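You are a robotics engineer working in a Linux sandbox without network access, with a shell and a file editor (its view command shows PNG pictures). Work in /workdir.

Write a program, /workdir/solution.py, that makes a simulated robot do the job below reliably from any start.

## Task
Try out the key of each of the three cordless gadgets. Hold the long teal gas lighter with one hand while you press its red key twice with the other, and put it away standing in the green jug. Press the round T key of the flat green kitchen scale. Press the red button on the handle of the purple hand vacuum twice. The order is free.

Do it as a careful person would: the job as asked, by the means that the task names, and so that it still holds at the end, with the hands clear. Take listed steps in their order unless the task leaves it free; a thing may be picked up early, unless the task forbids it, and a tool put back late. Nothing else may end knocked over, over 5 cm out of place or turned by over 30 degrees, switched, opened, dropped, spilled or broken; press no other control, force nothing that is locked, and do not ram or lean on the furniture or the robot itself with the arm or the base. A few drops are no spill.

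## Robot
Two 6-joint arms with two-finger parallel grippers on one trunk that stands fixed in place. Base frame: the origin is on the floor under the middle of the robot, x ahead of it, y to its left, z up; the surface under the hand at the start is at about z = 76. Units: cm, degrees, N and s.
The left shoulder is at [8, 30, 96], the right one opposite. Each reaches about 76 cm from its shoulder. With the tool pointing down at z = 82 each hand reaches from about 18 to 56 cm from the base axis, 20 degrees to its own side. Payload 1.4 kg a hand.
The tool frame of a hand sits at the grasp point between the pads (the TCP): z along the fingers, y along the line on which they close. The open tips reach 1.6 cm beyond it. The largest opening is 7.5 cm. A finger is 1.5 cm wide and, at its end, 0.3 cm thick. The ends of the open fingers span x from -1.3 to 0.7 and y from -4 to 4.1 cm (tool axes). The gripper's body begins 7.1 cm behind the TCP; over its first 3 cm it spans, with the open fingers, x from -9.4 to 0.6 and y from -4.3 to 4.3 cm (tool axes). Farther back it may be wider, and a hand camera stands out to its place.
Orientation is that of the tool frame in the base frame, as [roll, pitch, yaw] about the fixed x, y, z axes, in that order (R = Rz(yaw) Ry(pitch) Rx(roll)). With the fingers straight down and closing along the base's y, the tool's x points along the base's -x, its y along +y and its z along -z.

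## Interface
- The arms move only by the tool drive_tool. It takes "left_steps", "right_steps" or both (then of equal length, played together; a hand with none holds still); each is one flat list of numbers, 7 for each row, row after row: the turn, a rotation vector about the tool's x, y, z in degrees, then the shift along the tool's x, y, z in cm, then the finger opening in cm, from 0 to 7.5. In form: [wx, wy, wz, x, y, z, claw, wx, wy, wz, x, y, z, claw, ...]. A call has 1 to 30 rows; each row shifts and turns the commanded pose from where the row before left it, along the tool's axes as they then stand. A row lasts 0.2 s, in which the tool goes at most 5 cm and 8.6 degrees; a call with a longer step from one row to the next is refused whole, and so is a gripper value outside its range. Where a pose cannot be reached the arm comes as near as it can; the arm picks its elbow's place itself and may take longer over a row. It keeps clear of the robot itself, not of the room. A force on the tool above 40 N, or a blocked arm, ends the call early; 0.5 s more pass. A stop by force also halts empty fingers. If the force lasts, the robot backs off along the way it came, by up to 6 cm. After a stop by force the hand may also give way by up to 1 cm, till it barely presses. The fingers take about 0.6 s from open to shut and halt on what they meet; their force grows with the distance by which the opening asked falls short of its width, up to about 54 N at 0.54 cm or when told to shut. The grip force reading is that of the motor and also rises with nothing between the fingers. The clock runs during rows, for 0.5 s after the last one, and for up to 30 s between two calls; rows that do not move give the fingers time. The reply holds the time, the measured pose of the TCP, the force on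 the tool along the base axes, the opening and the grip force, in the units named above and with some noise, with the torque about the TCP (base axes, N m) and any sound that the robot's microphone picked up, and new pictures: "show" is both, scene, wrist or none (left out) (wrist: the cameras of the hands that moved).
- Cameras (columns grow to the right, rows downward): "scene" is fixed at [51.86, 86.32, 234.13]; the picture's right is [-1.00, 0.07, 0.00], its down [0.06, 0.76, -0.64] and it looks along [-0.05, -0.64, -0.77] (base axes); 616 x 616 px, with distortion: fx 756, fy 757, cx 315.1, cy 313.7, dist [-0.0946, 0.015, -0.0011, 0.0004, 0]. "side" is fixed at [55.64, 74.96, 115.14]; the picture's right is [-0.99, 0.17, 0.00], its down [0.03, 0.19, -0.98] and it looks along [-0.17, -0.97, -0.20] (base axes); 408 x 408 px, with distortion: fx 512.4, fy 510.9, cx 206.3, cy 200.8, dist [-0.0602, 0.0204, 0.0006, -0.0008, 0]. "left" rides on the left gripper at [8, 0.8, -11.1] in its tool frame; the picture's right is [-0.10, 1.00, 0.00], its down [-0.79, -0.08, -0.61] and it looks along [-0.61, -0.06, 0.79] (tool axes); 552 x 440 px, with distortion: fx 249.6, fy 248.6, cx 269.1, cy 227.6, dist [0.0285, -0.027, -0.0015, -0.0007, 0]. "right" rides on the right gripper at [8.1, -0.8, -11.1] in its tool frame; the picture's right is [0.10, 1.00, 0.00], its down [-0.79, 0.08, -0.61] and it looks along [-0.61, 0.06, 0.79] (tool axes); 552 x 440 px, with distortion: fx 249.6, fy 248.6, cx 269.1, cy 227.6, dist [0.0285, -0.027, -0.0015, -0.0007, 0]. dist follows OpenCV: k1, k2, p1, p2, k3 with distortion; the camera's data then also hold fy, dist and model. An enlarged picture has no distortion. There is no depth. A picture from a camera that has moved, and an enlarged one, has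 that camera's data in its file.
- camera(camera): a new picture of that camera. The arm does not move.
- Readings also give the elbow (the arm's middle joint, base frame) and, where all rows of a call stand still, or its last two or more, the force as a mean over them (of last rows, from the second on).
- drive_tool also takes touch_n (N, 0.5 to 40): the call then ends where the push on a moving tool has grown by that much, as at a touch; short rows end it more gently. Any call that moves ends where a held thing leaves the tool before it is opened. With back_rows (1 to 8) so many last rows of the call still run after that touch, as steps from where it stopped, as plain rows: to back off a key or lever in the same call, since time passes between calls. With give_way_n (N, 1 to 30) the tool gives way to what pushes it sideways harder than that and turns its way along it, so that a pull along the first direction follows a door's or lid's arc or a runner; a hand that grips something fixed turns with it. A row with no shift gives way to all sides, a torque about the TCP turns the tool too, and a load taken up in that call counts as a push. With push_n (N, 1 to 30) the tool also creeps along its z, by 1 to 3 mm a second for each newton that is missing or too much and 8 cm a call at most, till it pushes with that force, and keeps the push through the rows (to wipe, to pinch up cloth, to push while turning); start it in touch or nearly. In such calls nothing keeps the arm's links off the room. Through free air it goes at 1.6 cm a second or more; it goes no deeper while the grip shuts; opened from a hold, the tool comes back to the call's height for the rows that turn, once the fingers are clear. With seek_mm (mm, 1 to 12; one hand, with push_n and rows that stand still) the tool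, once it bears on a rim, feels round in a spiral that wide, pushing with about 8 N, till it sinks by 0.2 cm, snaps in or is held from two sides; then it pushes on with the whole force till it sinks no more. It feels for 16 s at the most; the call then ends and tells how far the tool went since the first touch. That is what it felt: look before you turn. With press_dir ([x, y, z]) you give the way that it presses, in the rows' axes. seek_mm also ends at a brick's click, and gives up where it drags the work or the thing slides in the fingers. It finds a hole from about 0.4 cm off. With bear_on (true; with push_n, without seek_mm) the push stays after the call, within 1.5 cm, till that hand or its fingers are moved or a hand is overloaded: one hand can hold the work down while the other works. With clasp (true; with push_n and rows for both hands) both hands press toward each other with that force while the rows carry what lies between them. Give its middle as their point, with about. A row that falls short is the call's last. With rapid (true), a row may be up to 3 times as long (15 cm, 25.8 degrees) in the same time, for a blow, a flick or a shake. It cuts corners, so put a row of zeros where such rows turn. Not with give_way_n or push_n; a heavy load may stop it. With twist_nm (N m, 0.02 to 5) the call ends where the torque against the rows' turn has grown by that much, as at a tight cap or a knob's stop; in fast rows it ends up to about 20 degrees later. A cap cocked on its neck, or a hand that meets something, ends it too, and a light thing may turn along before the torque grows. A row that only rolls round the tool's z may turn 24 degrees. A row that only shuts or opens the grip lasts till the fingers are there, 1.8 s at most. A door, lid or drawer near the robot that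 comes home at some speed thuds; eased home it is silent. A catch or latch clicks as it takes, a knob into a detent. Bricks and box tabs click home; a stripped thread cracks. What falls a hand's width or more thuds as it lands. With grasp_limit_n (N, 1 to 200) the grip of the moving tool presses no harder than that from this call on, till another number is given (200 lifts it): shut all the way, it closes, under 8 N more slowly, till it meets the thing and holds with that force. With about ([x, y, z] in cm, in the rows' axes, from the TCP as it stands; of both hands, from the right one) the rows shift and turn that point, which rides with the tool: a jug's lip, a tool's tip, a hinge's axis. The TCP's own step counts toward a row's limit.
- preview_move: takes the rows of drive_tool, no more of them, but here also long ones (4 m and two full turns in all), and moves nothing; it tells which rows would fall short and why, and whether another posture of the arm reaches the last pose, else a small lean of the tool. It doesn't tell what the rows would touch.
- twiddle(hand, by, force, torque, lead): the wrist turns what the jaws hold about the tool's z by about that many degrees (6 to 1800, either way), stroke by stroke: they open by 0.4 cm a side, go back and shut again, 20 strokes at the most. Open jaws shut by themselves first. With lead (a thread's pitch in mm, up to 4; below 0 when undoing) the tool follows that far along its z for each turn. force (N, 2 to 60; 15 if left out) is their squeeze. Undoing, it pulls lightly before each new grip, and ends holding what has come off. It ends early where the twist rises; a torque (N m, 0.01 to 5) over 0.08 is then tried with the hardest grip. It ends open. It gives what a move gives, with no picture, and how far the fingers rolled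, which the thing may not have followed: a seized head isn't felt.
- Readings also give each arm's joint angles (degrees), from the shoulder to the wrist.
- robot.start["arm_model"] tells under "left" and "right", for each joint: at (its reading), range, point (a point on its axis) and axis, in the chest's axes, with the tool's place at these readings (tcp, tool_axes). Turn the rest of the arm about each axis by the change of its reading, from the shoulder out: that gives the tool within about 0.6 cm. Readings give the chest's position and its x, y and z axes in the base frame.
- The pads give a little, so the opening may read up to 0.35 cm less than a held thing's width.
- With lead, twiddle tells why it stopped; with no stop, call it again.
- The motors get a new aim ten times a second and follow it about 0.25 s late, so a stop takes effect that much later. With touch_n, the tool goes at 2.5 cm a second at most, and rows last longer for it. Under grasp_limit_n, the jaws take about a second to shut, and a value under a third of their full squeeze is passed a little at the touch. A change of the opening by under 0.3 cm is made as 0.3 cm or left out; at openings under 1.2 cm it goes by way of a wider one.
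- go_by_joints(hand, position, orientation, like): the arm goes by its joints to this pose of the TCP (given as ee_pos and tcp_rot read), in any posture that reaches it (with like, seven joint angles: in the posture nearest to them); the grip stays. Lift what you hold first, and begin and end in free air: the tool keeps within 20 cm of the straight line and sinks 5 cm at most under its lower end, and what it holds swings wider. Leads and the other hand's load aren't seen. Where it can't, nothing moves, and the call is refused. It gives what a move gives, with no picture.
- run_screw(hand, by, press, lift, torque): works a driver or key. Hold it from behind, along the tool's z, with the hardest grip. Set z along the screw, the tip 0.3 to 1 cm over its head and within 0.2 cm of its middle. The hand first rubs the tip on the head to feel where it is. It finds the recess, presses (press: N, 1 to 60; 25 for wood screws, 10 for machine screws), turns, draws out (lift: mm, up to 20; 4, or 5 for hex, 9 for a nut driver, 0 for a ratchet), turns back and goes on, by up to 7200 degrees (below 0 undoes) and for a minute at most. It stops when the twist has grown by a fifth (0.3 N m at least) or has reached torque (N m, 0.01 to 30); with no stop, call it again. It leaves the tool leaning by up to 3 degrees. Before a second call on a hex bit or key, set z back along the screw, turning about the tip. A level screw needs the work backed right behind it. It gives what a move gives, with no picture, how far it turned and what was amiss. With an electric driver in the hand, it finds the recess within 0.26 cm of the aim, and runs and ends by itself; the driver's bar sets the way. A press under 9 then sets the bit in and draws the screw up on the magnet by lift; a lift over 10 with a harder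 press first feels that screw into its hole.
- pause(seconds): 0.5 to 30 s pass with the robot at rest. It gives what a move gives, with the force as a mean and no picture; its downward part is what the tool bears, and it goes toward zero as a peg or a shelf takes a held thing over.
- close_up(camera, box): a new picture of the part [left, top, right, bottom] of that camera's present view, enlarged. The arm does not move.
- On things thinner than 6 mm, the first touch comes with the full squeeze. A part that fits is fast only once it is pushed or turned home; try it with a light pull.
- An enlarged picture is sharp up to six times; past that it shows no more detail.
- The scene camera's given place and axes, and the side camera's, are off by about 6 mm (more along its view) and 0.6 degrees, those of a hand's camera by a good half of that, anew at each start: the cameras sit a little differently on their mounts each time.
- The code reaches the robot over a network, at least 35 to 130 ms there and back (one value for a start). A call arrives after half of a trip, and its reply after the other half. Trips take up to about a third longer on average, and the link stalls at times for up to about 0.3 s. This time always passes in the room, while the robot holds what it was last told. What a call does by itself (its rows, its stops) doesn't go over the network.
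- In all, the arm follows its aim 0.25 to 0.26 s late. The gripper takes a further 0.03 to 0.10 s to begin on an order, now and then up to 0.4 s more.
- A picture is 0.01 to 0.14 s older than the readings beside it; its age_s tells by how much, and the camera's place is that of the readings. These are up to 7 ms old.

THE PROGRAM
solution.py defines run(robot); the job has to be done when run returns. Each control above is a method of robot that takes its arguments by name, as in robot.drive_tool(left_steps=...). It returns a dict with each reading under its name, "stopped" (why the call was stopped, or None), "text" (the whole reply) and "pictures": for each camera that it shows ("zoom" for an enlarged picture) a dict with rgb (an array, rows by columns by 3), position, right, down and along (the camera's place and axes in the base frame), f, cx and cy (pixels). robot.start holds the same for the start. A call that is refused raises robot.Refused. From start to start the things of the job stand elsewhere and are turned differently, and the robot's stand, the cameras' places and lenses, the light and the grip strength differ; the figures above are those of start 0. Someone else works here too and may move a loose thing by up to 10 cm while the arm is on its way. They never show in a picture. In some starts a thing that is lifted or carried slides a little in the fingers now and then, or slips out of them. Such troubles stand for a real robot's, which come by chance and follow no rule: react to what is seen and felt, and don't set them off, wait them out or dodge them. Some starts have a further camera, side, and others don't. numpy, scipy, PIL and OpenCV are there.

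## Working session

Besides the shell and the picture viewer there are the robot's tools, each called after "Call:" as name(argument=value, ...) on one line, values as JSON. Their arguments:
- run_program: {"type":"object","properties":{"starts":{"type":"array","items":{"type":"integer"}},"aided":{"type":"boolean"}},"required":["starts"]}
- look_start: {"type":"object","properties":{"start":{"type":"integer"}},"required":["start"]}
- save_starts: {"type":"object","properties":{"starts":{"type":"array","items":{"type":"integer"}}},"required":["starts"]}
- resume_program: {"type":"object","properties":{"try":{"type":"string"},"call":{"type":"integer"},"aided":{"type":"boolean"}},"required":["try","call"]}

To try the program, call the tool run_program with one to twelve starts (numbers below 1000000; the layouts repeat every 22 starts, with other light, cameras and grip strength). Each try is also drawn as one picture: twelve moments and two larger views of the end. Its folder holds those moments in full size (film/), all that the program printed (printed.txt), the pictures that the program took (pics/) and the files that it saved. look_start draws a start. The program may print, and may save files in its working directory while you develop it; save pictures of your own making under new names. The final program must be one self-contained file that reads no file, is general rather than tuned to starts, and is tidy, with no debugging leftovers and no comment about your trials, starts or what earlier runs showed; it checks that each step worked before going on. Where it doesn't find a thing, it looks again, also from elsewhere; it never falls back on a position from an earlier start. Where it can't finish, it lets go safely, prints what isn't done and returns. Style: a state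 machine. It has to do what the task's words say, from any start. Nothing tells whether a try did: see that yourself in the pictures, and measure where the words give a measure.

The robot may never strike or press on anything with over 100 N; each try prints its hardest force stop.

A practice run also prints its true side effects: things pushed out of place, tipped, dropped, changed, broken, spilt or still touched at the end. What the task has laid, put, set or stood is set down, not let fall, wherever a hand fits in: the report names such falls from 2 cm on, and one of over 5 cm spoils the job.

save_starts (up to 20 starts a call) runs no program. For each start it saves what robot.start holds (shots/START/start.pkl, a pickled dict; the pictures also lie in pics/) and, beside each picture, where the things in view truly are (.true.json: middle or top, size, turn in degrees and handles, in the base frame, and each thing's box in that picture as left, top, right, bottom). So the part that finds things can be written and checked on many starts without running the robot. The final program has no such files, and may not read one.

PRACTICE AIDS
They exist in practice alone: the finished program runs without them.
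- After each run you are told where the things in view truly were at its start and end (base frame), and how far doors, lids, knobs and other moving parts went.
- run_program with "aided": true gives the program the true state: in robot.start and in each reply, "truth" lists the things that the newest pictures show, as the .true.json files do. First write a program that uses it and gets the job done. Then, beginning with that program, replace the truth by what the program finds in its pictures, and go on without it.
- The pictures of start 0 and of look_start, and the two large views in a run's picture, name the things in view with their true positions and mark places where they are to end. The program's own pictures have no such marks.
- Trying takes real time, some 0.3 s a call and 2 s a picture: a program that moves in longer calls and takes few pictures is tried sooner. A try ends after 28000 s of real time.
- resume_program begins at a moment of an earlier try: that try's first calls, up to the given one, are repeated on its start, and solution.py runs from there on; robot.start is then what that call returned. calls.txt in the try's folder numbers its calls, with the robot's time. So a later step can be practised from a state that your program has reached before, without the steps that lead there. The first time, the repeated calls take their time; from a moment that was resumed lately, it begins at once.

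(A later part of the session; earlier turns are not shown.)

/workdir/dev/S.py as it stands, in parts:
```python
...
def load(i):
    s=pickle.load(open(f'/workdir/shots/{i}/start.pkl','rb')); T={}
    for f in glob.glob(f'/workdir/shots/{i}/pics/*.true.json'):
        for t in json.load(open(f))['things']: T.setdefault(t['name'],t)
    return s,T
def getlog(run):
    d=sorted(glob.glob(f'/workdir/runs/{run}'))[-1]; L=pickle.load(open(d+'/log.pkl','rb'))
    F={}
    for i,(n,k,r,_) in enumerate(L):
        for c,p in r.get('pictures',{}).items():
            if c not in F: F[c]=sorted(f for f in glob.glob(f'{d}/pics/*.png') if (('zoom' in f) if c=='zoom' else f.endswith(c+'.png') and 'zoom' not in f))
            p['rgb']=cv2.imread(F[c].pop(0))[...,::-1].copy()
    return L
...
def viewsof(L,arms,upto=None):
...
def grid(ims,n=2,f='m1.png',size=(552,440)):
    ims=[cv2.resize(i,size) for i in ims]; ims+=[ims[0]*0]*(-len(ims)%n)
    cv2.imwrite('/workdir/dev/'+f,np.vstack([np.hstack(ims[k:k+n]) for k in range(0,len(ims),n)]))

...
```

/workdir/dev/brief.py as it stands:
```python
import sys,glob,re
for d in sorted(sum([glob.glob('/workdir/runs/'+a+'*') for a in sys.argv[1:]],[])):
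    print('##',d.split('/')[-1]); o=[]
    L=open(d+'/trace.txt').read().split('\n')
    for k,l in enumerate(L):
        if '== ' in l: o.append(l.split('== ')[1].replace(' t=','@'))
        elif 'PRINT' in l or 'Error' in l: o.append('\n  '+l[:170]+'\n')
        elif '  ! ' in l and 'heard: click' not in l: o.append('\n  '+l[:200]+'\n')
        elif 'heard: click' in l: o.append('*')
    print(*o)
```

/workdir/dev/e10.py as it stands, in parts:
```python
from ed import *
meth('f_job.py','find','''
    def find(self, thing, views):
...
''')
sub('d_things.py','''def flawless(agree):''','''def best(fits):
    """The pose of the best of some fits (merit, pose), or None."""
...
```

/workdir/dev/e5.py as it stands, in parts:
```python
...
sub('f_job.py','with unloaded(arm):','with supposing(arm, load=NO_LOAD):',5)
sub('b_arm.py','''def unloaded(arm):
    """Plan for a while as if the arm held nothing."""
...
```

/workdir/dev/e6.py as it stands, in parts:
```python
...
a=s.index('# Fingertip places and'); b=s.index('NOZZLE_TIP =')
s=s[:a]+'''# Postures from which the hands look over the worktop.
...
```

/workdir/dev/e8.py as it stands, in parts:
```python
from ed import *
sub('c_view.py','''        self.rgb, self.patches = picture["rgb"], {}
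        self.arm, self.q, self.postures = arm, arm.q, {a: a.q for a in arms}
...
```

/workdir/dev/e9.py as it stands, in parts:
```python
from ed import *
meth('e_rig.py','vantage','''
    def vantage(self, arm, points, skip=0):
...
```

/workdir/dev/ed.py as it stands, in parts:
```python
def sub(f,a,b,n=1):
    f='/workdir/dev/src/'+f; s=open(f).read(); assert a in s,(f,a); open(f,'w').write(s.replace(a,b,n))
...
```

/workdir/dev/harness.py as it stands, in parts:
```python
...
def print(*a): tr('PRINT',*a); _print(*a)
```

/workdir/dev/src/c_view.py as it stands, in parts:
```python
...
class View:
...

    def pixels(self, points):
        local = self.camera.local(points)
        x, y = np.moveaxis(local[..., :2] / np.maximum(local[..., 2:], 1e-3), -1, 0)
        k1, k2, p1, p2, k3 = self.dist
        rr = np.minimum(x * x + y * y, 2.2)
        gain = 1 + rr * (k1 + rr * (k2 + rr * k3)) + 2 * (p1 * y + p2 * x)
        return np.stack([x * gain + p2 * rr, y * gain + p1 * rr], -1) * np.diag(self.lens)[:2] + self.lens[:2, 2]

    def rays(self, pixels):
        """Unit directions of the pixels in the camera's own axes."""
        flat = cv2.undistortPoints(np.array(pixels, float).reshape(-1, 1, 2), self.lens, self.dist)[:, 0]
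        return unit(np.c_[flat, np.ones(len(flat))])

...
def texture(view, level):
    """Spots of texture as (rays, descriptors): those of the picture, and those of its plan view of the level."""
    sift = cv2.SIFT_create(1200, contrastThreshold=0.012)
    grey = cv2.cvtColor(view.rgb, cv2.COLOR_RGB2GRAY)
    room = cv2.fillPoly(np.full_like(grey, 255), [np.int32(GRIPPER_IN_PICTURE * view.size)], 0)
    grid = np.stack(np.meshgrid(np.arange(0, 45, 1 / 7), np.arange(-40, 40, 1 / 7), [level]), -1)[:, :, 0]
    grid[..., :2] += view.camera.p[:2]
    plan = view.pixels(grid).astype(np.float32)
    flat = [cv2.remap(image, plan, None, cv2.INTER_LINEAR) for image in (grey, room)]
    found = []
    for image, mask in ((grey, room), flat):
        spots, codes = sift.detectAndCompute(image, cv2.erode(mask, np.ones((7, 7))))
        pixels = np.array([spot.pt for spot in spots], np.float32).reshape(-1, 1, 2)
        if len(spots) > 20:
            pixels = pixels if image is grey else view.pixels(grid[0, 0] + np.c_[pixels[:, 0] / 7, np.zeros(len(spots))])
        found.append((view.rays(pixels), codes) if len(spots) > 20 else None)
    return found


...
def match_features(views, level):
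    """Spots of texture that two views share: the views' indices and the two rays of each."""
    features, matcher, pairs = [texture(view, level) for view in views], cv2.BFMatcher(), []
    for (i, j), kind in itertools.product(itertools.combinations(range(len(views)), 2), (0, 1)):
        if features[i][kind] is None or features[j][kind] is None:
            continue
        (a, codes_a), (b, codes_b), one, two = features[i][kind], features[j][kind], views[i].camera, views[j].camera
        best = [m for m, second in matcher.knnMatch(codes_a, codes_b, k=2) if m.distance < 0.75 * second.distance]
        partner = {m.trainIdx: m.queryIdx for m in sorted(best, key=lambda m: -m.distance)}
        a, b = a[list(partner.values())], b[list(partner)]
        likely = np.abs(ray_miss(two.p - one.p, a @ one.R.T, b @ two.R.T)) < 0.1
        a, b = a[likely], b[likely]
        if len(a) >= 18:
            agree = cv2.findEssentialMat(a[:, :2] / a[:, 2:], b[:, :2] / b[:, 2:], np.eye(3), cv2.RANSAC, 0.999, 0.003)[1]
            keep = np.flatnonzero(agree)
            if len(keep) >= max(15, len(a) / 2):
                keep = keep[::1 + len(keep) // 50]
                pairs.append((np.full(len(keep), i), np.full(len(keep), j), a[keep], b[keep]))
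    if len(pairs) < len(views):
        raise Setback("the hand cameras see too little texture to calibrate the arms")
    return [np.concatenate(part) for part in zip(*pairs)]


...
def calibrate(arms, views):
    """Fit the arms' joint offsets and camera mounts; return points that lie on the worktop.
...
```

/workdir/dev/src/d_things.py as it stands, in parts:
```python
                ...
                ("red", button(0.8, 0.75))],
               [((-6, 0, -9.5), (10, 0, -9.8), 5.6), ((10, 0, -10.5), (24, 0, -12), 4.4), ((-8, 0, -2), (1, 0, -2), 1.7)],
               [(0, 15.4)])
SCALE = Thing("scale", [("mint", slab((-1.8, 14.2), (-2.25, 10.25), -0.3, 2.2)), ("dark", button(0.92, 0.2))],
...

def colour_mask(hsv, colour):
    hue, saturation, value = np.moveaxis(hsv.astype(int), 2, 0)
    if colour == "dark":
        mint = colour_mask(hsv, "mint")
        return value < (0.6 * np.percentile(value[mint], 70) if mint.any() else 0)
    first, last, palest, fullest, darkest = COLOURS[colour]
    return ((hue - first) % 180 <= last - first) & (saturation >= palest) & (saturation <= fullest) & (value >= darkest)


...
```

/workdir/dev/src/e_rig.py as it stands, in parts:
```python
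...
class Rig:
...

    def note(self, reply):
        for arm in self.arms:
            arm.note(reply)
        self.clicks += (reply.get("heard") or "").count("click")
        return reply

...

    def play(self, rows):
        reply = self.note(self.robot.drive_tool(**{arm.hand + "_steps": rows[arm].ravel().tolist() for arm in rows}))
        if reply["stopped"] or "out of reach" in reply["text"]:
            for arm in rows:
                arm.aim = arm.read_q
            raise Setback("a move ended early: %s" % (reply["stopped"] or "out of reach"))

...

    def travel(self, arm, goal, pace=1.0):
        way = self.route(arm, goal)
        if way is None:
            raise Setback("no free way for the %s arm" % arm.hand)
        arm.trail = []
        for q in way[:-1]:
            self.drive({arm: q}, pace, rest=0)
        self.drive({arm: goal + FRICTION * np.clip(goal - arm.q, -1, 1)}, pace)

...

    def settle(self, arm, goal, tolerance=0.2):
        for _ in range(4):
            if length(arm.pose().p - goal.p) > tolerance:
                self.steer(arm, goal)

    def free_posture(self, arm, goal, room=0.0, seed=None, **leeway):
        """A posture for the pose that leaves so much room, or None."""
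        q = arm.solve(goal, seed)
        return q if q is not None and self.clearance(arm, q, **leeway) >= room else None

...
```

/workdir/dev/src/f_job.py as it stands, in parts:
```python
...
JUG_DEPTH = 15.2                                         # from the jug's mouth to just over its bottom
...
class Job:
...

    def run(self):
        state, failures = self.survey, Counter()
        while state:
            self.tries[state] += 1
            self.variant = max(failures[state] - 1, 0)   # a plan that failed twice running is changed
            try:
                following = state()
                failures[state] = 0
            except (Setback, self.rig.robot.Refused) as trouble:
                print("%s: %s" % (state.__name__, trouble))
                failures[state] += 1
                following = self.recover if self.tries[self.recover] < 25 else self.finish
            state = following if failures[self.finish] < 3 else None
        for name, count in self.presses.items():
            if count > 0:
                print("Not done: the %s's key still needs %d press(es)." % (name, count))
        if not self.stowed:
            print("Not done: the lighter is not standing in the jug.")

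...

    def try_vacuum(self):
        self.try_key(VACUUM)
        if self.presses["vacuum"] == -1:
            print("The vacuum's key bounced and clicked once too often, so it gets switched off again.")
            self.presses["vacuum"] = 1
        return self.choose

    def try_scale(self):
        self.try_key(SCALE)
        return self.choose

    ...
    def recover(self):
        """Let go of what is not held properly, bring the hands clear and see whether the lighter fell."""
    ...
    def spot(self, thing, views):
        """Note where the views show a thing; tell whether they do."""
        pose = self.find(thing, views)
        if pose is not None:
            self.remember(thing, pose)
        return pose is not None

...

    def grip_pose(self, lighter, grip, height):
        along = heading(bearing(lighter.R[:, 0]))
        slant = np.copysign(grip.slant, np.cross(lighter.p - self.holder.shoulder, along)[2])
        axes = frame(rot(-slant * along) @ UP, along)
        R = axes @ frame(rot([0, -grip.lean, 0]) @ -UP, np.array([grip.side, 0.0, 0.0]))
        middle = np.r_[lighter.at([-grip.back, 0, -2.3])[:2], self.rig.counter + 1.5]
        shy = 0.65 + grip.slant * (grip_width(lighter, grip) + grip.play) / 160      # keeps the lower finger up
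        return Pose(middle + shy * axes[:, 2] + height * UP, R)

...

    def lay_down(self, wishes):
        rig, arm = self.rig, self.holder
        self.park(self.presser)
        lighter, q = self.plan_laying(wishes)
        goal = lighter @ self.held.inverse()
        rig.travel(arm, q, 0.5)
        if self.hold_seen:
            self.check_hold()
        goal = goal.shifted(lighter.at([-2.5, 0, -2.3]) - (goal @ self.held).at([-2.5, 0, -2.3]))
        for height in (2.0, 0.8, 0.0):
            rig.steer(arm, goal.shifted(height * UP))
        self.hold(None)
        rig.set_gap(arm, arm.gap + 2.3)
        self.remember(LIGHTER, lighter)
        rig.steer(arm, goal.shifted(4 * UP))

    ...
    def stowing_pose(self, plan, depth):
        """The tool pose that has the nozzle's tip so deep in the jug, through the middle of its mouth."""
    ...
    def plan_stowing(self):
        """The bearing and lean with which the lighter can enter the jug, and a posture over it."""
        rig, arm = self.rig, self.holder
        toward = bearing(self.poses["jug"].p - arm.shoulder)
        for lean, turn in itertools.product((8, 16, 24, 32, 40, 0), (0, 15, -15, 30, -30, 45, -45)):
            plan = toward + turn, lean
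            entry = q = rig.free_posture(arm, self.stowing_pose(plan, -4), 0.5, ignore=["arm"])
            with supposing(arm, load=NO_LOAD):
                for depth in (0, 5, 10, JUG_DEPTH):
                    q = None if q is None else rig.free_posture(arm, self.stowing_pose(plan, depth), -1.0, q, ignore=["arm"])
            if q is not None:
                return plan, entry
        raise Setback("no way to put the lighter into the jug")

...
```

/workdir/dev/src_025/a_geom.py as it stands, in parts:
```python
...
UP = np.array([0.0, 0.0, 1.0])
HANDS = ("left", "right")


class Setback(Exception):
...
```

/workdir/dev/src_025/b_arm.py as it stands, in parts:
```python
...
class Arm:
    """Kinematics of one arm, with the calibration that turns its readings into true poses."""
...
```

```bash
cd /workdir/dev; cat > e11.py <<'EOF'
from ed import *
sub('c_view.py','''        pixels = np.array([spot.pt for spot in spots], np.float32).reshape(-1, 1, 2)
        if len(spots) > 20:
            pixels = pixels if image is grey else view.pixels(grid[0, 0] + np.c_[pixels[:, 0] / 7, np.zeros(len(spots))])
        found.append((view.rays(pixels), codes) if len(spots) > 20 else None)
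''','''        if len(spots) <= 20:
            found.append(None)
            continue
        pixels = np.array([spot.pt for spot in spots], np.float32)
        if image is not grey:
            pixels = view.pixels(grid[0, 0] + np.c_[pixels / 7, np.zeros(len(spots))])
        found.append((view.rays(pixels), codes))
''')
sub('c_view.py','''            agree = cv2.findEssentialMat(a[:, :2] / a[:, 2:], b[:, :2] / b[:, 2:], np.eye(3), cv2.RANSAC, 0.999, 0.003)[1]
            keep = np.flatnonzero(agree)
''','''            flat_a, flat_b = a[:, :2] / a[:, 2:], b[:, :2] / b[:, 2:]
            keep = np.flatnonzero(cv2.findEssentialMat(flat_a, flat_b, np.eye(3), cv2.RANSAC, 0.999, 0.003)[1])
''')
sub('d_things.py','''((10, 0, -10.5), (24, 0, -12), 4.4), ((-8''','''((10, 0, -10.5), (24, 0, -12), 4.4),
                ((-8''')
sub('f_job.py','''                for depth in (0, 5, 10, JUG_DEPTH):
                    q = None if q is None else rig.free_posture(arm, self.stowing_pose(plan, depth), -1.0, q, ignore=["arm"])
''','''                for goal in (self.stowing_pose(plan, depth) for depth in (0, 5, 10, JUG_DEPTH)):
                    q = None if q is None else rig.free_posture(arm, goal, -1.0, q, ignore=["arm"])
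''')
sub('f_job.py','''            except (Setback, self.rig.robot.Refused) as trouble:''','''            except (Setback, self.rig.robot.Refused, *DEGENERATE) as trouble:''')
sub('a_geom.py','''HANDS = ("left", "right")
''','''HANDS = ("left", "right")
DEGENERATE = (ValueError, cv2.error)     # what a fit raises on a picture that shows too little
''')
sub('d_things.py','''def colour_mask(hsv, colour):
''','''def colour_mask(hsv, colour):
    """The pixels that have a colour. "dark" means well darker than the scale's face."""
''')
sub('c_view.py','''    def pixels(self, points):
''','''    def pixels(self, points):
        """Where the points appear in the picture."""
''')
sub('b_arm.py','''    def note(self, reply):
''','''    def note(self, reply):
        """Take up the readings of a reply. A joint with backlash follows its motor only once that is used up."""
''')
sub('e_rig.py','''    def travel(self, arm, goal, pace=1.0):
''','''    def travel(self, arm, goal, pace=1.0):
        """Go to a posture by a way that is clear of everything."""
''')
sub('e_rig.py','''    def play(self, rows):
''','''    def play(self, rows):
        """One call of drive_tool, which has to run to its end."""
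''')
sub('e_rig.py','''    def settle(self, arm, goal, tolerance=0.2):
''','''    def settle(self, arm, goal, tolerance=0.2):
        """Correct the arm's place till the readings have it at goal."""
''')
sub('f_job.py','''    def run(self):
''','''    def run(self):
        """Go from state to state; a state that fails leads to recover. Then tell what is not done."""
''')
sub('f_job.py','''    def try_vacuum(self):
''','''    def try_vacuum(self):
        """Press the vacuum's key once."""
''')
sub('f_job.py','''    def try_scale(self):
''','''    def try_scale(self):
        """Press the scale's key."""
''')
sub('f_job.py','''    def grip_pose(self, lighter, grip, height):
''','''    def grip_pose(self, lighter, grip, height):
        """The tool pose that is so high over a grip of the lying lighter."""
''')
sub('f_job.py','''    def lay_down(self, wishes):
''','''    def lay_down(self, wishes):
        """Lay the held lighter on the worktop and let go of it."""
''')
EOF
python3 e11.py; python3 mk.py; awk 'length>120{print FILENAME": "FNR": "length}' src/*.py; export OMP_NUM_THREADS=1 OPENBLAS_NUM_THREADS=1; python3 - <<'EOF'
from S import *
import os
run='026_start12'
L=getlog(run); arms=[Arm(L[0][2],h) for h in HANDS]; V=viewsof(L,arms); t=time.time(); z=calibrate(arms,list(V.values())[:12]); print(len(z),np.median(z[:,2]),time.time()-t,[a.offset for a in arms])
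SN=pickle.load(open(f'/workdir/runs/{run}/snap.pkl','rb')); s=SN[31]; print(len(s['worktop']),s['counter'],[a['offset'] for a in s['arms']])
EOF
timeout 500 python3 sim.py 0 5 9 2>&1 | tail; python3 mk.py harness.py
```

```text
1820 76.19950968052069 2.7266929149627686 [array([-0.18,  0.43, -0.48,  1.23,  0.89, -3.22]), array([-0.13, -0.19, -0.37, -0.32, -0.32,  0.21])]
1819 76.14526339700393 [array([-0.13,  0.38, -0.46,  1.24,  0.86, -2.88]), array([-0.14, -0.17, -0.36, -0.34, -0.32,  0.2 ])]
0  (20, 10, 1, 2.5, 2.2) show yaw80 nx-0.75 poke[-0.8  0.  -0.6] give 0.69 0.39 stow 0 8 1s
5  (30, 0, 1, 2.5, 2.2) show yaw80 nx-0.75 poke[-0.7  0.2 -0.7] give 0.63 0.42 stow 0 8 1s
9  (0, 0, 1, 2.5, 2.2) lay[ 51. -20.]-80 (30, 0, 1, 2.5, 2.2) show yaw80 nx-0.75 poke[-0.7  0.2 -0.7] give 0.63 0.43 stow 0 8 3s
```

Call:
run_program(starts=[110,111,112,113,114,115,116,117], aided=false)

```text
start 110: the program ran to its end; ended at 294 s after 176 calls; force stops 0; side effects: none; picture: runs/027_start110/film.png
truly, at the start (base frame, cm): gas lighter middle [51.7, -24.2, 77.5], turned 107.0 degrees; lighter trigger middle [52.9, -28.0, 79.4], slid to -0.0 (shut 0.0, open 0.4); jug middle [62.3, -54.8, 84.0], turned 72.0 degrees; kitchen scale tare button middle [47.5, 1.9, 77.4], slid to -0.0 (shut 0.0, open 0.2); hand vacuum power button middle [66.3, -25.6, 91.2], slid to -0.0 (shut 0.0, open 0.2); capsule lid middle [59.0, 38.3, 100.1], turned to -0.0 degrees (shut 0.0, open 100.0); coffee machine middle [65.7, 37.7, 87.6], turned -95.0 degrees; hand vacuum middle [67.0, -17.6, 83.6], turned -95.0 degrees; kitchen scale middle [54.0, 5.3, 76.6], turned -95.0 degrees; cup middle [52.9, -47.1, 58.5], turned -95.0 degrees; water tank middle [75.7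, 36.7, 86.7], turned -95.0 degrees; coffee machine cord middle [76.4, 27.6, 77.4]; toaster cancel button middle [63.1, 61.1, 79.8], slid to -0.0 (shut 0.0, open 0.2); coffee machine plug middle [81.0, 22.7, 86.0], turned -98.0 degrees; toaster browning dial middle [69.0, 60.1, 79.8], turned to 100.0 degrees (shut 0.0, open 250.0); sixth sideboard door middle [46.5, -17.4, 46.5], turned to 0.0 degrees (shut 0.0, open 95.0)
truly, at the end (base frame, cm): gas lighter middle [63.0, -52.6, 88.0], turned -18.0 degrees; lighter trigger middle [60.1, -51.5, 91.2], slid to -0.0 (shut 0.0, open 0.4); jug middle [62.3, -54.8, 84.0], turned 72.0 degrees; kitchen scale tare button middle [47.5, 1.9, 77.4], slid to -0.0 (shut 0.0, open 0.2); hand vacuum power button middle [66.3, -25.6, 91.2], slid to -0.0 (shut 0.0, open 0.2); capsule lid middle [59.0, 38.3, 100.1], turned to -0.0 degrees (shut 0.0, open 100.0); coffee key middle [68.1, 33.9, 96.5], slid to -0.0 (shut 0.0, open 0.4); coffee machine middle [65.7, 37.7, 87.6], turned -95.0 degrees; hand vacuum middle [67.0, -17.6, 83.6], turned -95.0 degrees; kitchen scale middle [54.0, 5.3, 76.6], turned -95.0 degrees; water tank middle [75.7, 36.7, 86.7], turned -95.0 degrees
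truly, parts that move: lighter trigger slides from 0 (shut) to 4 (open) mm: -0 at the start, -0 to 3.6 on the way, -0 at the end; kitchen scale tare button slides from 0 (shut) to 2 (open) mm: -0 at the start, -0 to 2 on the way, -0 at the end; hand vacuum power button slides from 0 (shut) to 2 (open) mm: -0 at the start, -0 to 2 on the way, -0 at the end; capsule lid turns from 0 (shut) to 100 (open) degrees: -0 at the start, -0 to -0 on the way, -0 at the end; toaster cancel button slides from 0 (shut) to 2 (open) mm: -0 at the start, -0 to -0 on the way, -0 at the end; toaster browning dial turns from 0 (shut) to 250 (open) degrees: 100 at the start, 100 to 100 on the way, 100 at the end; sixth sideboard door turns from 0 (shut) to 95 (open) degrees: 0 at the start, 0 to 0 on the way, 0 at the end; coffee key slides from 0 (shut) to 4 (open) mm: -0 at the start, -0 to -0 on the way, -0 at the end
stow: the jug is not where it was

start 111: the program ran to its end; ended at 269 s after 161 calls; force stops 0; side effects: none; picture: runs/027_start111/film.png
truly, at the start (base frame, cm): gas lighter middle [45.7, -30.5, 77.5], turned 74.0 degrees; lighter trigger middle [44.6, -34.4, 79.4], slid to -0.0 (shut 0.0, open 0.4); jug middle [52.7, -59.2, 84.0], turned 87.0 degrees; kitchen scale tare button middle [42.5, -2.9, 77.4], slid to -0.0 (shut 0.0, open 0.2); hand vacuum power button middle [61.3, -30.4, 91.2], slid to -0.0 (shut 0.0, open 0.2); hand vacuum middle [62.0, -22.4, 83.6], turned -95.0 degrees; capsule lid middle [54.0, 33.3, 100.1], turned to -0.0 degrees (shut 0.0, open 100.0); coffee machine middle [60.7, 32.7, 87.6], turned -95.0 degrees; coffee key middle [63.1, 28.9, 96.5], slid to -0.0 (shut 0.0, open 0.4); kitchen scale middle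 [49.0, 0.5, 76.6], turned -95.0 degrees; cup middle [47.9, -52.1, 58.5], turned -95.0 degrees; water tank middle [70.7, 31.7, 86.7], turned -95.0 degrees; sixth sideboard door middle [41.5, -22.4, 46.5], turned to 0.0 degrees (shut 0.0, open 95.0); coffee machine cord middle [71.4, 22.6, 77.4]
truly, at the end (base frame, cm): gas lighter middle [52.2, -57.1, 88.2], turned -30.0 degrees; lighter trigger middle [49.9, -55.6, 91.7], slid to -0.0 (shut 0.0, open 0.4); jug middle [52.7, -59.2, 84.0], turned 87.0 degrees; kitchen scale tare button middle [42.5, -2.9, 77.4], slid to -0.0 (shut 0.0, open 0.2); hand vacuum power button middle [61.3, -30.4, 91.2], slid to -0.0 (shut 0.0, open 0.2); capsule lid middle [54.0, 33.3, 100.1], turned to -0.0 degrees (shut 0.0, open 100.0); hand vacuum middle [62.0, -22.4, 83.6], turned -95.0 degrees; coffee machine middle [60.7, 32.7, 87.6], turned -95.0 degrees; coffee key middle [63.1, 28.9, 96.5], slid to -0.0 (shut 0.0, open 0.4); kitchen scale middle [49.0, 0.5, 76.6], turned -95.0 degrees
truly, parts that move: lighter trigger slides from 0 (shut) to 4 (open) mm: -0 at the start, -0 to 3.9 on the way, -0 at the end; kitchen scale tare button slides from 0 (shut) to 2 (open) mm: -0 at the start, -0 to 2 on the way, -0 at the end; hand vacuum power button slides from 0 (shut) to 2 (open) mm: -0 at the start, -0 to 2 on the way, -0 at the end; capsule lid turns from 0 (shut) to 100 (open) degrees: -0 at the start, -0 to -0 on the way, -0 at the end; coffee key slides from 0 (shut) to 4 (open) mm: -0 at the start, -0 to -0 on the way, -0 at the end; sixth sideboard door turns from 0 (shut) to 95 (open) degrees: 0 at the start, 0 to 0 on the way, 0 at the end; fifth sideboard door turns from 0 (shut) to 95 (open) degrees: 0 at the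 start, 0 to 0 on the way, 0 at the end; left larder door turns from 0 (shut) to 80 (open) degrees: 0 at the start, 0 to 0 on the way, 0 at the end

start 112: the program ran to its end; ended at 304 s after 191 calls; force stops 0; side effects: none; picture: runs/027_start112/film.png
truly, at the start (base frame, cm): gas lighter middle [50.6, -23.0, 77.5], turned 92.0 degrees; lighter trigger middle [50.8, -27.0, 79.4], slid to -0.0 (shut 0.0, open 0.4); jug middle [47.2, -54.0, 84.0], turned 47.0 degrees; kitchen scale tare button middle [42.5, 0.7, 77.4], slid to -0.0 (shut 0.0, open 0.2); hand vacuum power button middle [61.3, -26.8, 91.2], slid to -0.0 (shut 0.0, open 0.2); hand vacuum middle [62.0, -18.8, 83.6], turned -95.0 degrees; coffee machine middle [60.7, 37.7, 87.6], turned -95.0 degrees; kitchen scale middle [49.0, 4.1, 76.6], turned -95.0 degrees; water tank middle [70.7, 36.7, 86.7], turned -95.0 degrees; coffee machine cord middle [71.4, 27.6, 77.4]; toaster cancel button middle [58.1, 61.1, 79.8], slid to -0.0 (shut 0.0, open 0.2); sixth sideboard door middle [41.5, -17.4, 46.5], turned to 0.0 degrees (shut 0.0, open 95.0)
truly, at the end (base frame, cm): gas lighter middle [48.8, -52.2, 88.0], turned -28.0 degrees; lighter trigger middle [45.9, -50.8, 91.1], slid to -0.0 (shut 0.0, open 0.4); jug middle [47.2, -54.0, 84.0], turned 47.0 degrees; kitchen scale tare button middle [42.5, 0.7, 77.4], slid to -0.0 (shut 0.0, open 0.2); hand vacuum power button middle [61.3, -26.8, 91.2], slid to -0.0 (shut 0.0, open 0.2); hand vacuum middle [62.0, -18.8, 83.6], turned -95.0 degrees; coffee machine middle [60.7, 37.7, 87.6], turned -95.0 degrees; coffee key middle [63.1, 33.9, 96.5], slid to -0.0 (shut 0.0, open 0.4); kitchen scale middle [49.0,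 4.1, 76.6], turned -95.0 degrees
truly, parts that move: lighter trigger slides from 0 (shut) to 4 (open) mm: -0 at the start, -0 to 3.5 on the way, -0 at the end; kitchen scale tare button slides from 0 (shut) to 2 (open) mm: -0 at the start, -0 to 2 on the way, -0 at the end; hand vacuum power button slides from 0 (shut) to 2 (open) mm: -0 at the start, -0 to 2 on the way, -0 at the end; toaster cancel button slides from 0 (shut) to 2 (open) mm: -0 at the start, -0 to -0 on the way, -0 at the end; sixth sideboard door turns from 0 (shut) to 95 (open) degrees: 0 at the start, 0 to 0 on the way, 0 at the end; capsule lid turns from 0 (shut) to 100 (open) degrees: -0 at the start, -0 to -0 on the way, -0 at the end; coffee key slides from 0 (shut) to 4 (open) mm: -0 at the start, -0 to -0 on the way, -0 at the end; fifth sideboard door turns from 0 (shut) to 95 (open) degrees: 0 at the start, 0 to 0 on the way, 0 at the end

start 113: the program ran to its end; ended at 320 s after 191 calls; force stops 0; side effects: none; picture: runs/027_start113/film.png
truly, at the start (base frame, cm): gas lighter middle [53.3, -30.5, 77.5], turned -71.0 degrees; lighter trigger middle [52.0, -26.7, 79.4], slid to -0.0 (shut 0.0, open 0.4); jug middle [49.7, -52.3, 84.0], turned 4.0 degrees; kitchen scale tare button middle [47.5, -1.1, 77.4], slid to -0.0 (shut 0.0, open 0.2); hand vacuum power button middle [66.3, -28.6, 91.2], slid to -0.0 (shut 0.0, open 0.2); capsule lid middle [59.0, 38.3, 100.1], turned to -0.0 degrees (shut 0.0, open 100.0); right larder door middle [4.5, -78.7, 99.4], turned to 0.0 degrees (shut 0.0, open 88.0); coffee machine middle [65.7, 37.7, 87.6], turned -95.0 degrees; coffee key middle [68.1, 33.9, 96.5], slid to -0.0 (shut 0.0, open 0.4);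 kitchen scale middle [54.0, 2.3, 76.6], turned -95.0 degrees; water tank middle [75.7, 36.7, 86.7], turned -95.0 degrees; coffee machine cord middle [76.4, 27.6, 77.4]; toaster cancel button middle [63.1, 61.1, 79.8], slid to -0.0 (shut 0.0, open 0.2); coffee machine plug middle [81.0, 22.7, 86.0], turned -98.0 degrees; toaster browning dial middle [69.0, 60.1, 79.8], turned to 100.0 degrees (shut 0.0, open 250.0); fifth sideboard door middle [50.0, 19.7, 46.5], turned to 0.0 degrees (shut 0.0, open 95.0)
truly, at the end (base frame, cm): gas lighter middle [51.0, -52.2, 87.8], turned -22.0 degrees; lighter trigger middle [50.3, -49.8, 91.5], slid to -0.0 (shut 0.0, open 0.4); jug middle [49.7, -52.3, 84.0], turned 4.0 degrees; kitchen scale tare button middle [47.5, -1.1, 77.4], slid to -0.0 (shut 0.0, open 0.2); hand vacuum power button middle [66.3, -28.6, 91.2], slid to -0.0 (shut 0.0, open 0.2); capsule lid middle [59.0, 38.3, 100.1], turned to -0.0 degrees (shut 0.0, open 100.0); coffee key middle [68.1, 33.9, 96.5], slid to -0.0 (shut 0.0, open 0.4); coffee machine middle [65.7, 37.7, 87.6], turned -95.0 degrees; hand vacuum middle [67.0, -20.6, 83.6], turned -95.0 degrees; kitchen scale middle [54.0, 2.3, 76.6], turned -95.0 degrees; water tank middle [75.7, 36.7, 86.7], turned -95.0 degrees
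truly, parts that move: lighter trigger slides from 0 (shut) to 4 (open) mm: -0 at the start, -0 to 1.8 on the way, -0 at the end; kitchen scale tare button slides from 0 (shut) to 2 (open) mm: -0 at the start, -0 to 2 on the way, -0 at the end; hand vacuum power button slides from 0 (shut) to 2 (open) mm: -0 at the start, -0 to 2 on the way, -0 at the end; capsule lid turns from 0 (shut) to 100 (open) degrees: -0 at the start, -0 to -0 on the way, -0 at the end; right larder door turns from 0 (shut) to 88 (open) degrees: 0 at the start, 0 to 0 on the way, 0 at the end; coffee key slides from 0 (shut) to 4 (open) mm: -0 at the start, -0 to -0 on the way, -0 at the end; toaster cancel button slides from 0 (shut) to 2 (open) mm: -0 at the start, -0 to -0 on the way, -0 at the end; toaster browning dial turns from 0 (shut) to 250 (open) degrees: 100 at the start, 100 to 100 on the way, 100 at the end
try_lighter: a move ended early: stopped in row 6 (right hand): the held thing left the tool; the commanded pose is now the measured one

start 114: the program ran to its end; ended at 320 s after 189 calls; force stops 0; side effects: none; picture: runs/027_start114/film.png
truly, at the start (base frame, cm): gas lighter middle [48.3, -22.1, 77.5], turned 86.0 degrees; lighter trigger middle [48.0, -26.1, 79.4], slid to -0.0 (shut 0.0, open 0.4); jug middle [51.6, -46.2, 84.0], turned 17.0 degrees; kitchen scale tare button middle [42.5, 5.2, 77.4], slid to -0.0 (shut 0.0, open 0.2); hand vacuum power button middle [61.3, -22.3, 91.2], slid to -0.0 (shut 0.0, open 0.2); hand vacuum middle [62.0, -14.3, 83.6], turned -95.0 degrees; capsule lid middle [54.0, 38.3, 100.1], turned to -0.0 degrees (shut 0.0, open 100.0); coffee machine middle [60.7, 37.7, 87.6], turned -95.0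 degrees; kitchen scale middle [49.0, 8.6, 76.6], turned -95.0 degrees; cup middle [47.9, -47.1, 58.5], turned -95.0 degrees; water tank middle [70.7, 36.7, 86.7], turned -95.0 degrees; coffee machine cord middle [71.4, 27.6, 77.4]; toaster cancel button middle [58.1, 61.1, 79.8], slid to -0.0 (shut 0.0, open 0.2); sixth sideboard door middle [41.5, -17.4, 46.5], turned to 0.0 degrees (shut 0.0, open 95.0)
truly, at the end (base frame, cm): gas lighter middle [53.5, -45.7, 88.0], turned -16.0 degrees; lighter trigger middle [50.5, -44.7, 91.1], slid to -0.0 (shut 0.0, open 0.4); jug middle [51.5, -46.2, 84.0], turned 17.0 degrees; kitchen scale tare button middle [42.5, 5.2, 77.4], slid to -0.0 (shut 0.0, open 0.2); hand vacuum power button middle [61.3, -22.3, 91.2], slid to -0.0 (shut 0.0, open 0.2); capsule lid middle [54.0, 38.3, 100.1], turned to -0.0 degrees (shut 0.0, open 100.0); hand vacuum middle [62.0, -14.3, 83.6], turned -95.0 degrees; coffee machine middle [60.7, 37.7, 87.6], turned -95.0 degrees; kitchen scale middle [49.0, 8.6, 76.6], turned -95.0 degrees
truly, parts that move: lighter trigger slides from 0 (shut) to 4 (open) mm: -0 at the start, -0 to 3.4 on the way, -0 at the end; kitchen scale tare button slides from 0 (shut) to 2 (open) mm: -0 at the start, -0 to 2 on the way, -0 at the end; hand vacuum power button slides from 0 (shut) to 2 (open) mm: -0 at the start, -0 to 2 on the way, -0 at the end; capsule lid turns from 0 (shut) to 100 (open) degrees: -0 at the start, -0 to -0 on the way, -0 at the end; toaster cancel button slides from 0 (shut) to 2 (open) mm: -0 at the start, -0 to -0 on the way, -0 at the end; sixth sideboard door turns from 0 (shut) to 95 (open) degrees: 0 at the start, 0 to 0 on the way, 0 at the end; coffee key slides from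 0 (shut) to 4 (open) mm: -0 at the start, -0 to -0 on the way, -0 at the end; fifth sideboard door turns from 0 (shut) to 95 (open) degrees: 0 at the start, 0 to 0 on the way, 0 at the end

start 115: the program ran to its end; ended at 289 s after 163 calls; force stops 0; side effects: none; picture: runs/027_start115/film.png
truly, at the start (base frame, cm): gas lighter middle [51.7, -31.9, 77.5], turned -69.0 degrees; lighter trigger middle [50.2, -28.2, 79.4], slid to -0.0 (shut 0.0, open 0.4); jug middle [49.0, -55.8, 84.0], turned 60.0 degrees; kitchen scale tare button middle [47.5, -2.2, 77.4], slid to -0.0 (shut 0.0, open 0.2); hand vacuum power button middle [66.3, -29.7, 91.2], slid to -0.0 (shut 0.0, open 0.2); capsule lid middle [59.0, 33.3, 100.1], turned to -0.0 degrees (shut 0.0, open 100.0); coffee machine middle [65.7, 32.7, 87.6], turned -95.0 degrees; right larder door middle [4.5, -83.7, 99.4], turned to 0.0 degrees (shut 0.0, open 88.0); coffee key middle [68.1, 28.9, 96.5], slid to -0.0 (shut 0.0, open 0.4); kitchen scale middle [54.0, 1.2, 76.6], turned -95.0 degrees; toaster cancel button middle [63.1, 56.1, 79.8], slid to -0.0 (shut 0.0, open 0.2); water tank middle [75.7, 31.7, 86.7], turned -95.0 degrees; coffee machine cord middle [76.4, 22.6, 77.4]; coffee machine plug middle [81.0, 17.7, 86.0], turned -98.0 degrees
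truly, at the end (base frame, cm): gas lighter middle [50.0, -53.8, 88.0], turned -29.0 degrees; lighter trigger middle [47.3, -52.4, 91.2], slid to -0.0 (shut 0.0, open 0.4); jug middle [49.0, -55.8, 84.0], turned 60.0 degrees; kitchen scale tare button middle [47.5, -2.2, 77.4], slid to -0.0 (shut 0.0, open 0.2); hand vacuum power button middle [66.3, -29.7, 91.2], slid to -0.0 (shut 0.0, open 0.2); capsule lid middle [59.0, 33.3, 100.1], turned to -0.0 degrees (shut 0.0, open 100.0); coffee key middle [68.1, 28.9, 96.5], slid to -0.0 (shut 0.0, open 0.4); coffee machine middle [65.7, 32.7, 87.6], turned -95.0 degrees; hand vacuum middle [67.0, -21.7, 83.6], turned -95.0 degrees; kitchen scale middle [54.0, 1.2, 76.6], turned -95.0 degrees; water tank middle [75.7, 31.7, 86.7], turned -95.0 degrees
truly, parts that move: lighter trigger slides from 0 (shut) to 4 (open) mm: -0 at the start, -0 to 4 on the way, -0 at the end; kitchen scale tare button slides from 0 (shut) to 2 (open) mm: -0 at the start, -0 to 2 on the way, -0 at the end; hand vacuum power button slides from 0 (shut) to 2 (open) mm: -0 at the start, -0 to 2 on the way, -0 at the end; capsule lid turns from 0 (shut) to 100 (open) degrees: -0 at the start, -0 to -0 on the way, -0 at the end; right larder door turns from 0 (shut) to 88 (open) degrees: 0 at the start, 0 to 0 on the way, 0 at the end; coffee key slides from 0 (shut) to 4 (open) mm: -0 at the start, -0 to -0 on the way, -0 at the end; toaster cancel button slides from 0 (shut) to 2 (open) mm: -0 at the start, -0 to -0 on the way, -0 at the end; fifth sideboard door turns from 0 (shut) to 95 (open) degrees: 0 at the start, 0 to 0 on the way, 0 at the end

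start 116: the program ran to its end; ended at 324 s after 194 calls; force stops 0; side effects: none; picture: runs/027_start116/film.png
truly, at the start (base frame, cm): gas lighter middle [51.6, -22.0, 77.5], turned 111.0 degrees; lighter trigger middle [53.1, -25.7, 79.4], slid to -0.0 (shut 0.0, open 0.4); jug middle [60.1, -56.0, 84.0], turned 21.0 degrees; kitchen scale tare button middle [47.5, 0.1, 77.4], slid to -0.0 (shut 0.0, open 0.2); hand vacuum power button middle [66.3, -27.4, 91.2], slid to -0.0 (shut 0.0, open 0.2); capsule lid middle [59.0, 38.3, 100.1], turned to -0.0 degrees (shut 0.0, open 100.0); coffee machine middle [65.7, 37.7, 87.6], turned -95.0 degrees; hand vacuum middle [67.0, -19.4, 83.6], turned -95.0 degrees; coffee key middle [68.1, 33.9, 96.5], slid to -0.0 (shut 0.0, open 0.4); kitchen scale middle [54.0, 3.5, 76.6], turned -95.0 degrees; water tank middle [75.7, 36.7, 86.7], turned -95.0 degrees; coffee machine cord middle [76.4, 27.6, 77.4]; toaster cancel button middle [63.1, 61.1, 79.8], slid to -0.0 (shut 0.0, open 0.2); coffee machine plug middle [81.0, 22.7, 86.0], turned -98.0 degrees; toaster browning dial middle [69.0, 60.1, 79.8], turned to 100.0 degrees (shut 0.0, open 250.0); sixth sideboard door middle [46.5, -17.4, 46.5], turned to 0.0 degrees (shut 0.0, open 95.0)
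truly, at the end (base frame, cm): gas lighter middle [61.9, -55.3, 88.0], turned -22.0 degrees; lighter trigger middle [59.1, -54.1, 91.2], slid to -0.0 (shut 0.0, open 0.4); jug middle [60.1, -56.0, 84.0], turned 21.0 degrees; kitchen scale tare button middle [47.5, 0.1, 77.4], slid to -0.0 (shut 0.0, open 0.2); hand vacuum power button middle [66.3, -27.4, 91.2], slid to -0.0 (shut 0.0, open 0.2); capsule lid middle [59.0, 38.3, 100.1], turned to -0.0 degrees (shut 0.0, open 100.0); coffee key middle [68.1, 33.9, 96.5], slid to -0.0 (shut 0.0, open 0.4); coffee machine middle [65.7, 37.7, 87.6], turned -95.0 degrees; hand vacuum middle [67.0, -19.4, 83.6], turned -95.0 degrees; kitchen scale middle [54.0, 3.5, 76.6], turned -95.0 degrees; water tank middle [75.7, 36.7, 86.7], turned -95.0 degrees
truly, parts that move: lighter trigger slides from 0 (shut) to 4 (open) mm: -0 at the start, -0 to 2.9 on the way, -0 at the end; kitchen scale tare button slides from 0 (shut) to 2 (open) mm: -0 at the start, -0 to 2 on the way, -0 at the end; hand vacuum power button slides from 0 (shut) to 2 (open) mm: -0 at the start, -0 to 2 on the way, -0 at the end; capsule lid turns from 0 (shut) to 100 (open) degrees: -0 at the start, -0 to -0 on the way, -0 at the end; coffee key slides from 0 (shut) to 4 (open) mm: -0 at the start, -0 to -0 on the way, -0 at the end; toaster cancel button slides from 0 (shut) to 2 (open) mm: -0 at the start, -0 to -0 on the way, -0 at the end; toaster browning dial turns from 0 (shut) to 250 (open) degrees: 100 at the start, 100 to 100 on the way, 100 at the end; sixth sideboard door turns from 0 (shut) to 95 (open) degrees: 0 at the start, 0 to 0 on the way, 0 at the end

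start 117: the program ran to its end; ended at 264 s after 161 calls; force stops 0; side effects: none; picture: runs/027_start117/film.png
truly, at the start (base frame, cm): gas lighter middle [47.9, -25.1, 77.5], turned 102.0 degrees; lighter trigger middle [48.8, -29.0, 79.4], slid to -0.0 (shut 0.0, open 0.4); jug middle [61.4, -53.2, 84.0], turned -156.0 degrees; kitchen scale tare button middle [47.5, 3.6, 77.4], slid to -0.0 (shut 0.0, open 0.2); hand vacuum power button middle [66.3, -23.9, 91.2], slid to -0.0 (shut 0.0, open 0.2); capsule lid middle [59.0, 38.3, 100.1], turned to -0.0 degrees (shut 0.0, open 100.0); coffee machine middle [65.7, 37.7, 87.6], turned -95.0 degrees; kitchen scale middle [54.0, 7.0, 76.6], turned -95.0 degrees; coffee key middle [68.1, 33.9, 96.5], slid to -0.0 (shut 0.0, open 0.4); hand vacuum middle [67.0, -15.9, 83.6], turned -95.0 degrees; water tank middle [75.7, 36.7, 86.7], turned -95.0 degrees; coffee machine cord middle [76.4, 27.6, 77.4]; toaster cancel button middle [63.1, 61.1, 79.8], slid to -0.0 (shut 0.0, open 0.2); coffee machine plug middle [81.0, 22.7, 86.0], turned -98.0 degrees; toaster browning dial middle [69.0, 60.1, 79.8], turned to 100.0 degrees (shut 0.0, open 250.0); sixth sideboard door middle [46.5, -17.4, 46.5], turned to 0.0 degrees (shut 0.0, open 95.0)
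truly, at the end (base frame, cm): gas lighter middle [59.4, -54.0, 88.0], turned -28.0 degrees; lighter trigger middle [56.7, -52.5, 91.2], slid to -0.0 (shut 0.0, open 0.4); jug middle [61.4, -53.2, 84.0], turned -156.0 degrees; kitchen scale tare button middle [47.5, 3.6, 77.4], slid to -0.0 (shut 0.0, open 0.2); hand vacuum power button middle [66.3, -23.9, 91.2], slid to -0.0 (shut 0.0, open 0.2); capsule lid middle [59.0, 38.3, 100.1], turned to -0.0 degrees (shut 0.0, open 100.0); coffee key middle [68.1, 33.9, 96.5], slid to -0.0 (shut 0.0, open 0.4); coffee machine middle [65.7, 37.7, 87.6], turned -95.0 degrees; kitchen scale middle [54.0, 7.0, 76.6], turned -95.0 degrees; hand vacuum middle [67.0, -15.9, 83.6], turned -95.0 degrees; water tank middle [75.7, 36.7, 86.7], turned -95.0 degrees
truly, parts that move: lighter trigger slides from 0 (shut) to 4 (open) mm: -0 at the start, -0 to 4 on the way, -0 at the end; kitchen scale tare button slides from 0 (shut) to 2 (open) mm: -0 at the start, -0 to 2 on the way, -0 at the end; hand vacuum power button slides from 0 (shut) to 2 (open) mm: -0 at the start, -0 to 2 on the way, -0 at the end; capsule lid turns from 0 (shut) to 100 (open) degrees: -0 at the start, -0 to -0 on the way, -0 at the end; coffee key slides from 0 (shut) to 4 (open) mm: -0 at the start, -0 to -0 on the way, -0 at the end; toaster cancel button slides from 0 (shut) to 2 (open) mm: -0 at the start, -0 to -0 on the way, -0 at the end; toaster browning dial turns from 0 (shut) to 250 (open) degrees: 100 at the start, 100 to 100 on the way, 100 at the end; sixth sideboard door turns from 0 (shut) to 95 (open) degrees: 0 at the start, 0 to 0 on the way, 0 at the end
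```

```bash
cd /workdir/dev; python3 brief.py 027; sed -n '/== pick_up/,$p' /workdir/runs/027_start113/trace.txt | cut -c1-170 | grep -v "fit " | head -90
```

```text
## 027_start110
survey@0 try_vacuum@36 * try_vacuum@63 * try_scale@79 * pick_up@105 try_lighter@141 * try_lighter@175 * stow@194 
  [133] PRINT stow: the jug is not where it was
 recover@230 stow@232 verify@280 finish@285
## 027_start111
survey@0 try_vacuum@37 * try_vacuum@64 * try_scale@80 * pick_up@107 try_lighter@146 * try_lighter@175 * stow@194 verify@252 finish@258
## 027_start112
survey@0 try_vacuum@36 * try_vacuum@64 * try_scale@80 * pick_up@106 shift@144 pick_up@156 try_lighter@188 * try_lighter@220 * stow@238 verify@292 finish@295
## 027_start113
survey@0 try_vacuum@38 * try_vacuum@66 * try_scale@83 * pick_up@108 try_lighter@146 
  [90]   ! stopped in row 6 (right hand): the held thing left the tool; the commanded pose is now the measured one ['stopped in row 6 (right hand): the held thing left the tool; the commanded pose is no
 
  [90] PRINT try_lighter: a move ended early: stopped in row 6 (right hand): the held thing left the tool; the commanded pose is now the measured one
 recover@148 pick_up@150 try_lighter@182 * try_lighter@230 * stow@250 verify@306 finish@311
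## 027_start114
survey@0 try_vacuum@38 * try_vacuum@67 * try_scale@83 * pick_up@110 shift@148 pick_up@162 try_lighter@198 * try_lighter@229 * stow@247 verify@306 finish@311
## 027_start115
survey@0 try_vacuum@39 * try_vacuum@70 * try_scale@87 * pick_up@112 try_lighter@148 * try_lighter@199 * stow@217 verify@273 finish@278
## 027_start116
survey@0 try_vacuum@38 * try_vacuum@66 * try_scale@84 * pick_up@112 shift@150 pick_up@163 try_lighter@198 * try_lighter@231 * stow@250 verify@309 finish@315
## 027_start117
survey@0 try_vacuum@36 * try_vacuum@65 * try_scale@81 * pick_up@105 try_lighter@141 * try_lighter@174 * stow@193 verify@250 finish@256
[66] == pick_up t=108
[71]   at jug [ 52.78 -52.35  92.23] yaw -176 up [ 0.01 -0.    1.  ]
[74]   at lighter [ 52.1  -26.62  80.05] yaw -71 up [ 0. -0.  1.]
[74]   grip Grip(lean=30, slant=0, side=1, back=2.5, play=2.2)
[79]   at lighter [ 52.16 -26.43  79.83] yaw -71 up [ 0. -0.  1.]
[89]   hold [ 3.21 -0.16 -0.23] [ -1.26 -32.74   0.47] gap 2.32 lighter [ 52.24 -26.46  84.02] yaw -72 up [ 0.04 -0.04  1.  ]
[89] == try_lighter t=146
[90]   ! stopped in row 6 (right hand): the held thing left the tool; the commanded pose is now the measured one ['stopped in row 6 (right hand): the held thing left the 
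[90] PRINT try_lighter: a move ended early: stopped in row 6 (right hand): the held thing left the tool; the commanded pose is now the measured one
[90] == recover t=148
[91] == pick_up t=150
[95]   at jug [ 52.77 -52.42  92.21] yaw -177 up [ 0.01 -0.    1.  ]
[98]   at lighter [ 46.9  -27.58  77.42] yaw -70 up [-0.94 -0.33  0.  ]
[98]   grip Grip(lean=30, slant=0, side=1, back=2.5, play=2.2)
[103]   at lighter [ 47.   -27.37  77.19] yaw -71 up [-0.94 -0.33  0.  ]
[114]   hold [1.67 2.37 2.29] [ 87.18 -25.13  24.05] gap 2.92 lighter [ 46.89 -27.36  81.09] yaw -70 up [-0.94 -0.34  0.01]
[114] == try_lighter t=182
[121]   hold [1.7  2.41 2.59] [ 86.71 -22.77  22.66] gap 2.92 lighter [ 51.35 -12.29  84.31] yaw 112 up [0.25 0.07 0.97]
[127]   hold [1.69 2.39 2.57] [ 85.44 -20.19  19.88] gap 2.92 lighter [ 51.34 -12.32  84.29] yaw 115 up [0.23 0.06 0.97]
[128]   sight [ 0.07 -0.44  0.21]
[129]     off [-0.22  0.01  1.72] F [-3.5, 2.5, 0.5] clicks 3 now []
[130]     off [-0.06 -0.05  1.26] F [-3.8, 2.9, 0.3] clicks 3 now []
[130]    push 13 give 0.96 ('0.58', array([31., 63., 53., 28., 58., 73.]), array([ -2.,  52., 122., -62.,  37.,  85.]))
[131]   ! None ['heard: click']
[131]     off [ 0.04  0.1  -0.97] F [-1.0, 1.7, 8.4] clicks 4 now []
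[132]     off [0.36 0.27 0.63] F [0.2, -0.1, -2.0] clicks 4 now []
[133]     off [3.01 0.24 4.25] F [6.0, -4.4, -0.6] clicks 4 now []
[133] == try_lighter t=230
[139]   hold [1.75 2.46 2.58] [ 84.71 -19.45  17.87] gap 2.92 lighter [ 51.2  -12.37  83.74] yaw 117 up [0.22 0.06 0.97]
[140]   sight [ 0.15 -0.5   0.16]
[141]     off [-0.06  0.08  1.49] F [-6.7, 4.5, 1.0] clicks 4 now []
[142]     off [-0.17  0.01  1.48] F [-3.5, 2.7, 1.0] clicks 4 now []
[143]     off [ 0.01 -0.07  0.65] F [-6.6, 4.1, 0.2] clicks 4 now []
[144]     off [0.21 0.   0.43] F [-2.9, 2.2, -1.0] clicks 4 now []
[144]    push 13 give 0.97 ('0.58', array([31., 62., 56., 25., 60., 75.]), array([ -3.,  53., 122., -62.,  37.,  84.]))
[145]   ! None ['heard: click']
[145]     off [ 0.06  0.13 -1.02] F [-2.1, 3.0, 8.0] clicks 5 now []
[146]     off [0.25 0.12 0.39] F [2.4, -0.9, -2.2] clicks 5 now []
[147]     off [3.01 0.22 4.43] F [4.3, -2.7, 0.3] clicks 5 now []
[147] == stow t=250
[159]   hold [2.01 2.47 2.75] [ 84.45 -22.58  22.21] gap 2.92 lighter [ 51.05 -48.99 110.98] yaw -19 up [0.35 0.94 0.01]
[166]   hold [1.96 2.42 2.74] [ 84.74 -22.3   21.97] gap 2.92 lighter [ 50.96 -49.27 110.36] yaw -25 up [ 0.36  0.93 -0.01]
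[177]   hold [1.97 2.45 2.74] [ 85.08 -22.51  22.03] gap 2.92 lighter [ 52.73 -49.82  96.92] yaw -26 up [ 0.36  0.93 -0.01]
[186] == verify t=306
[189] == finish t=311
```

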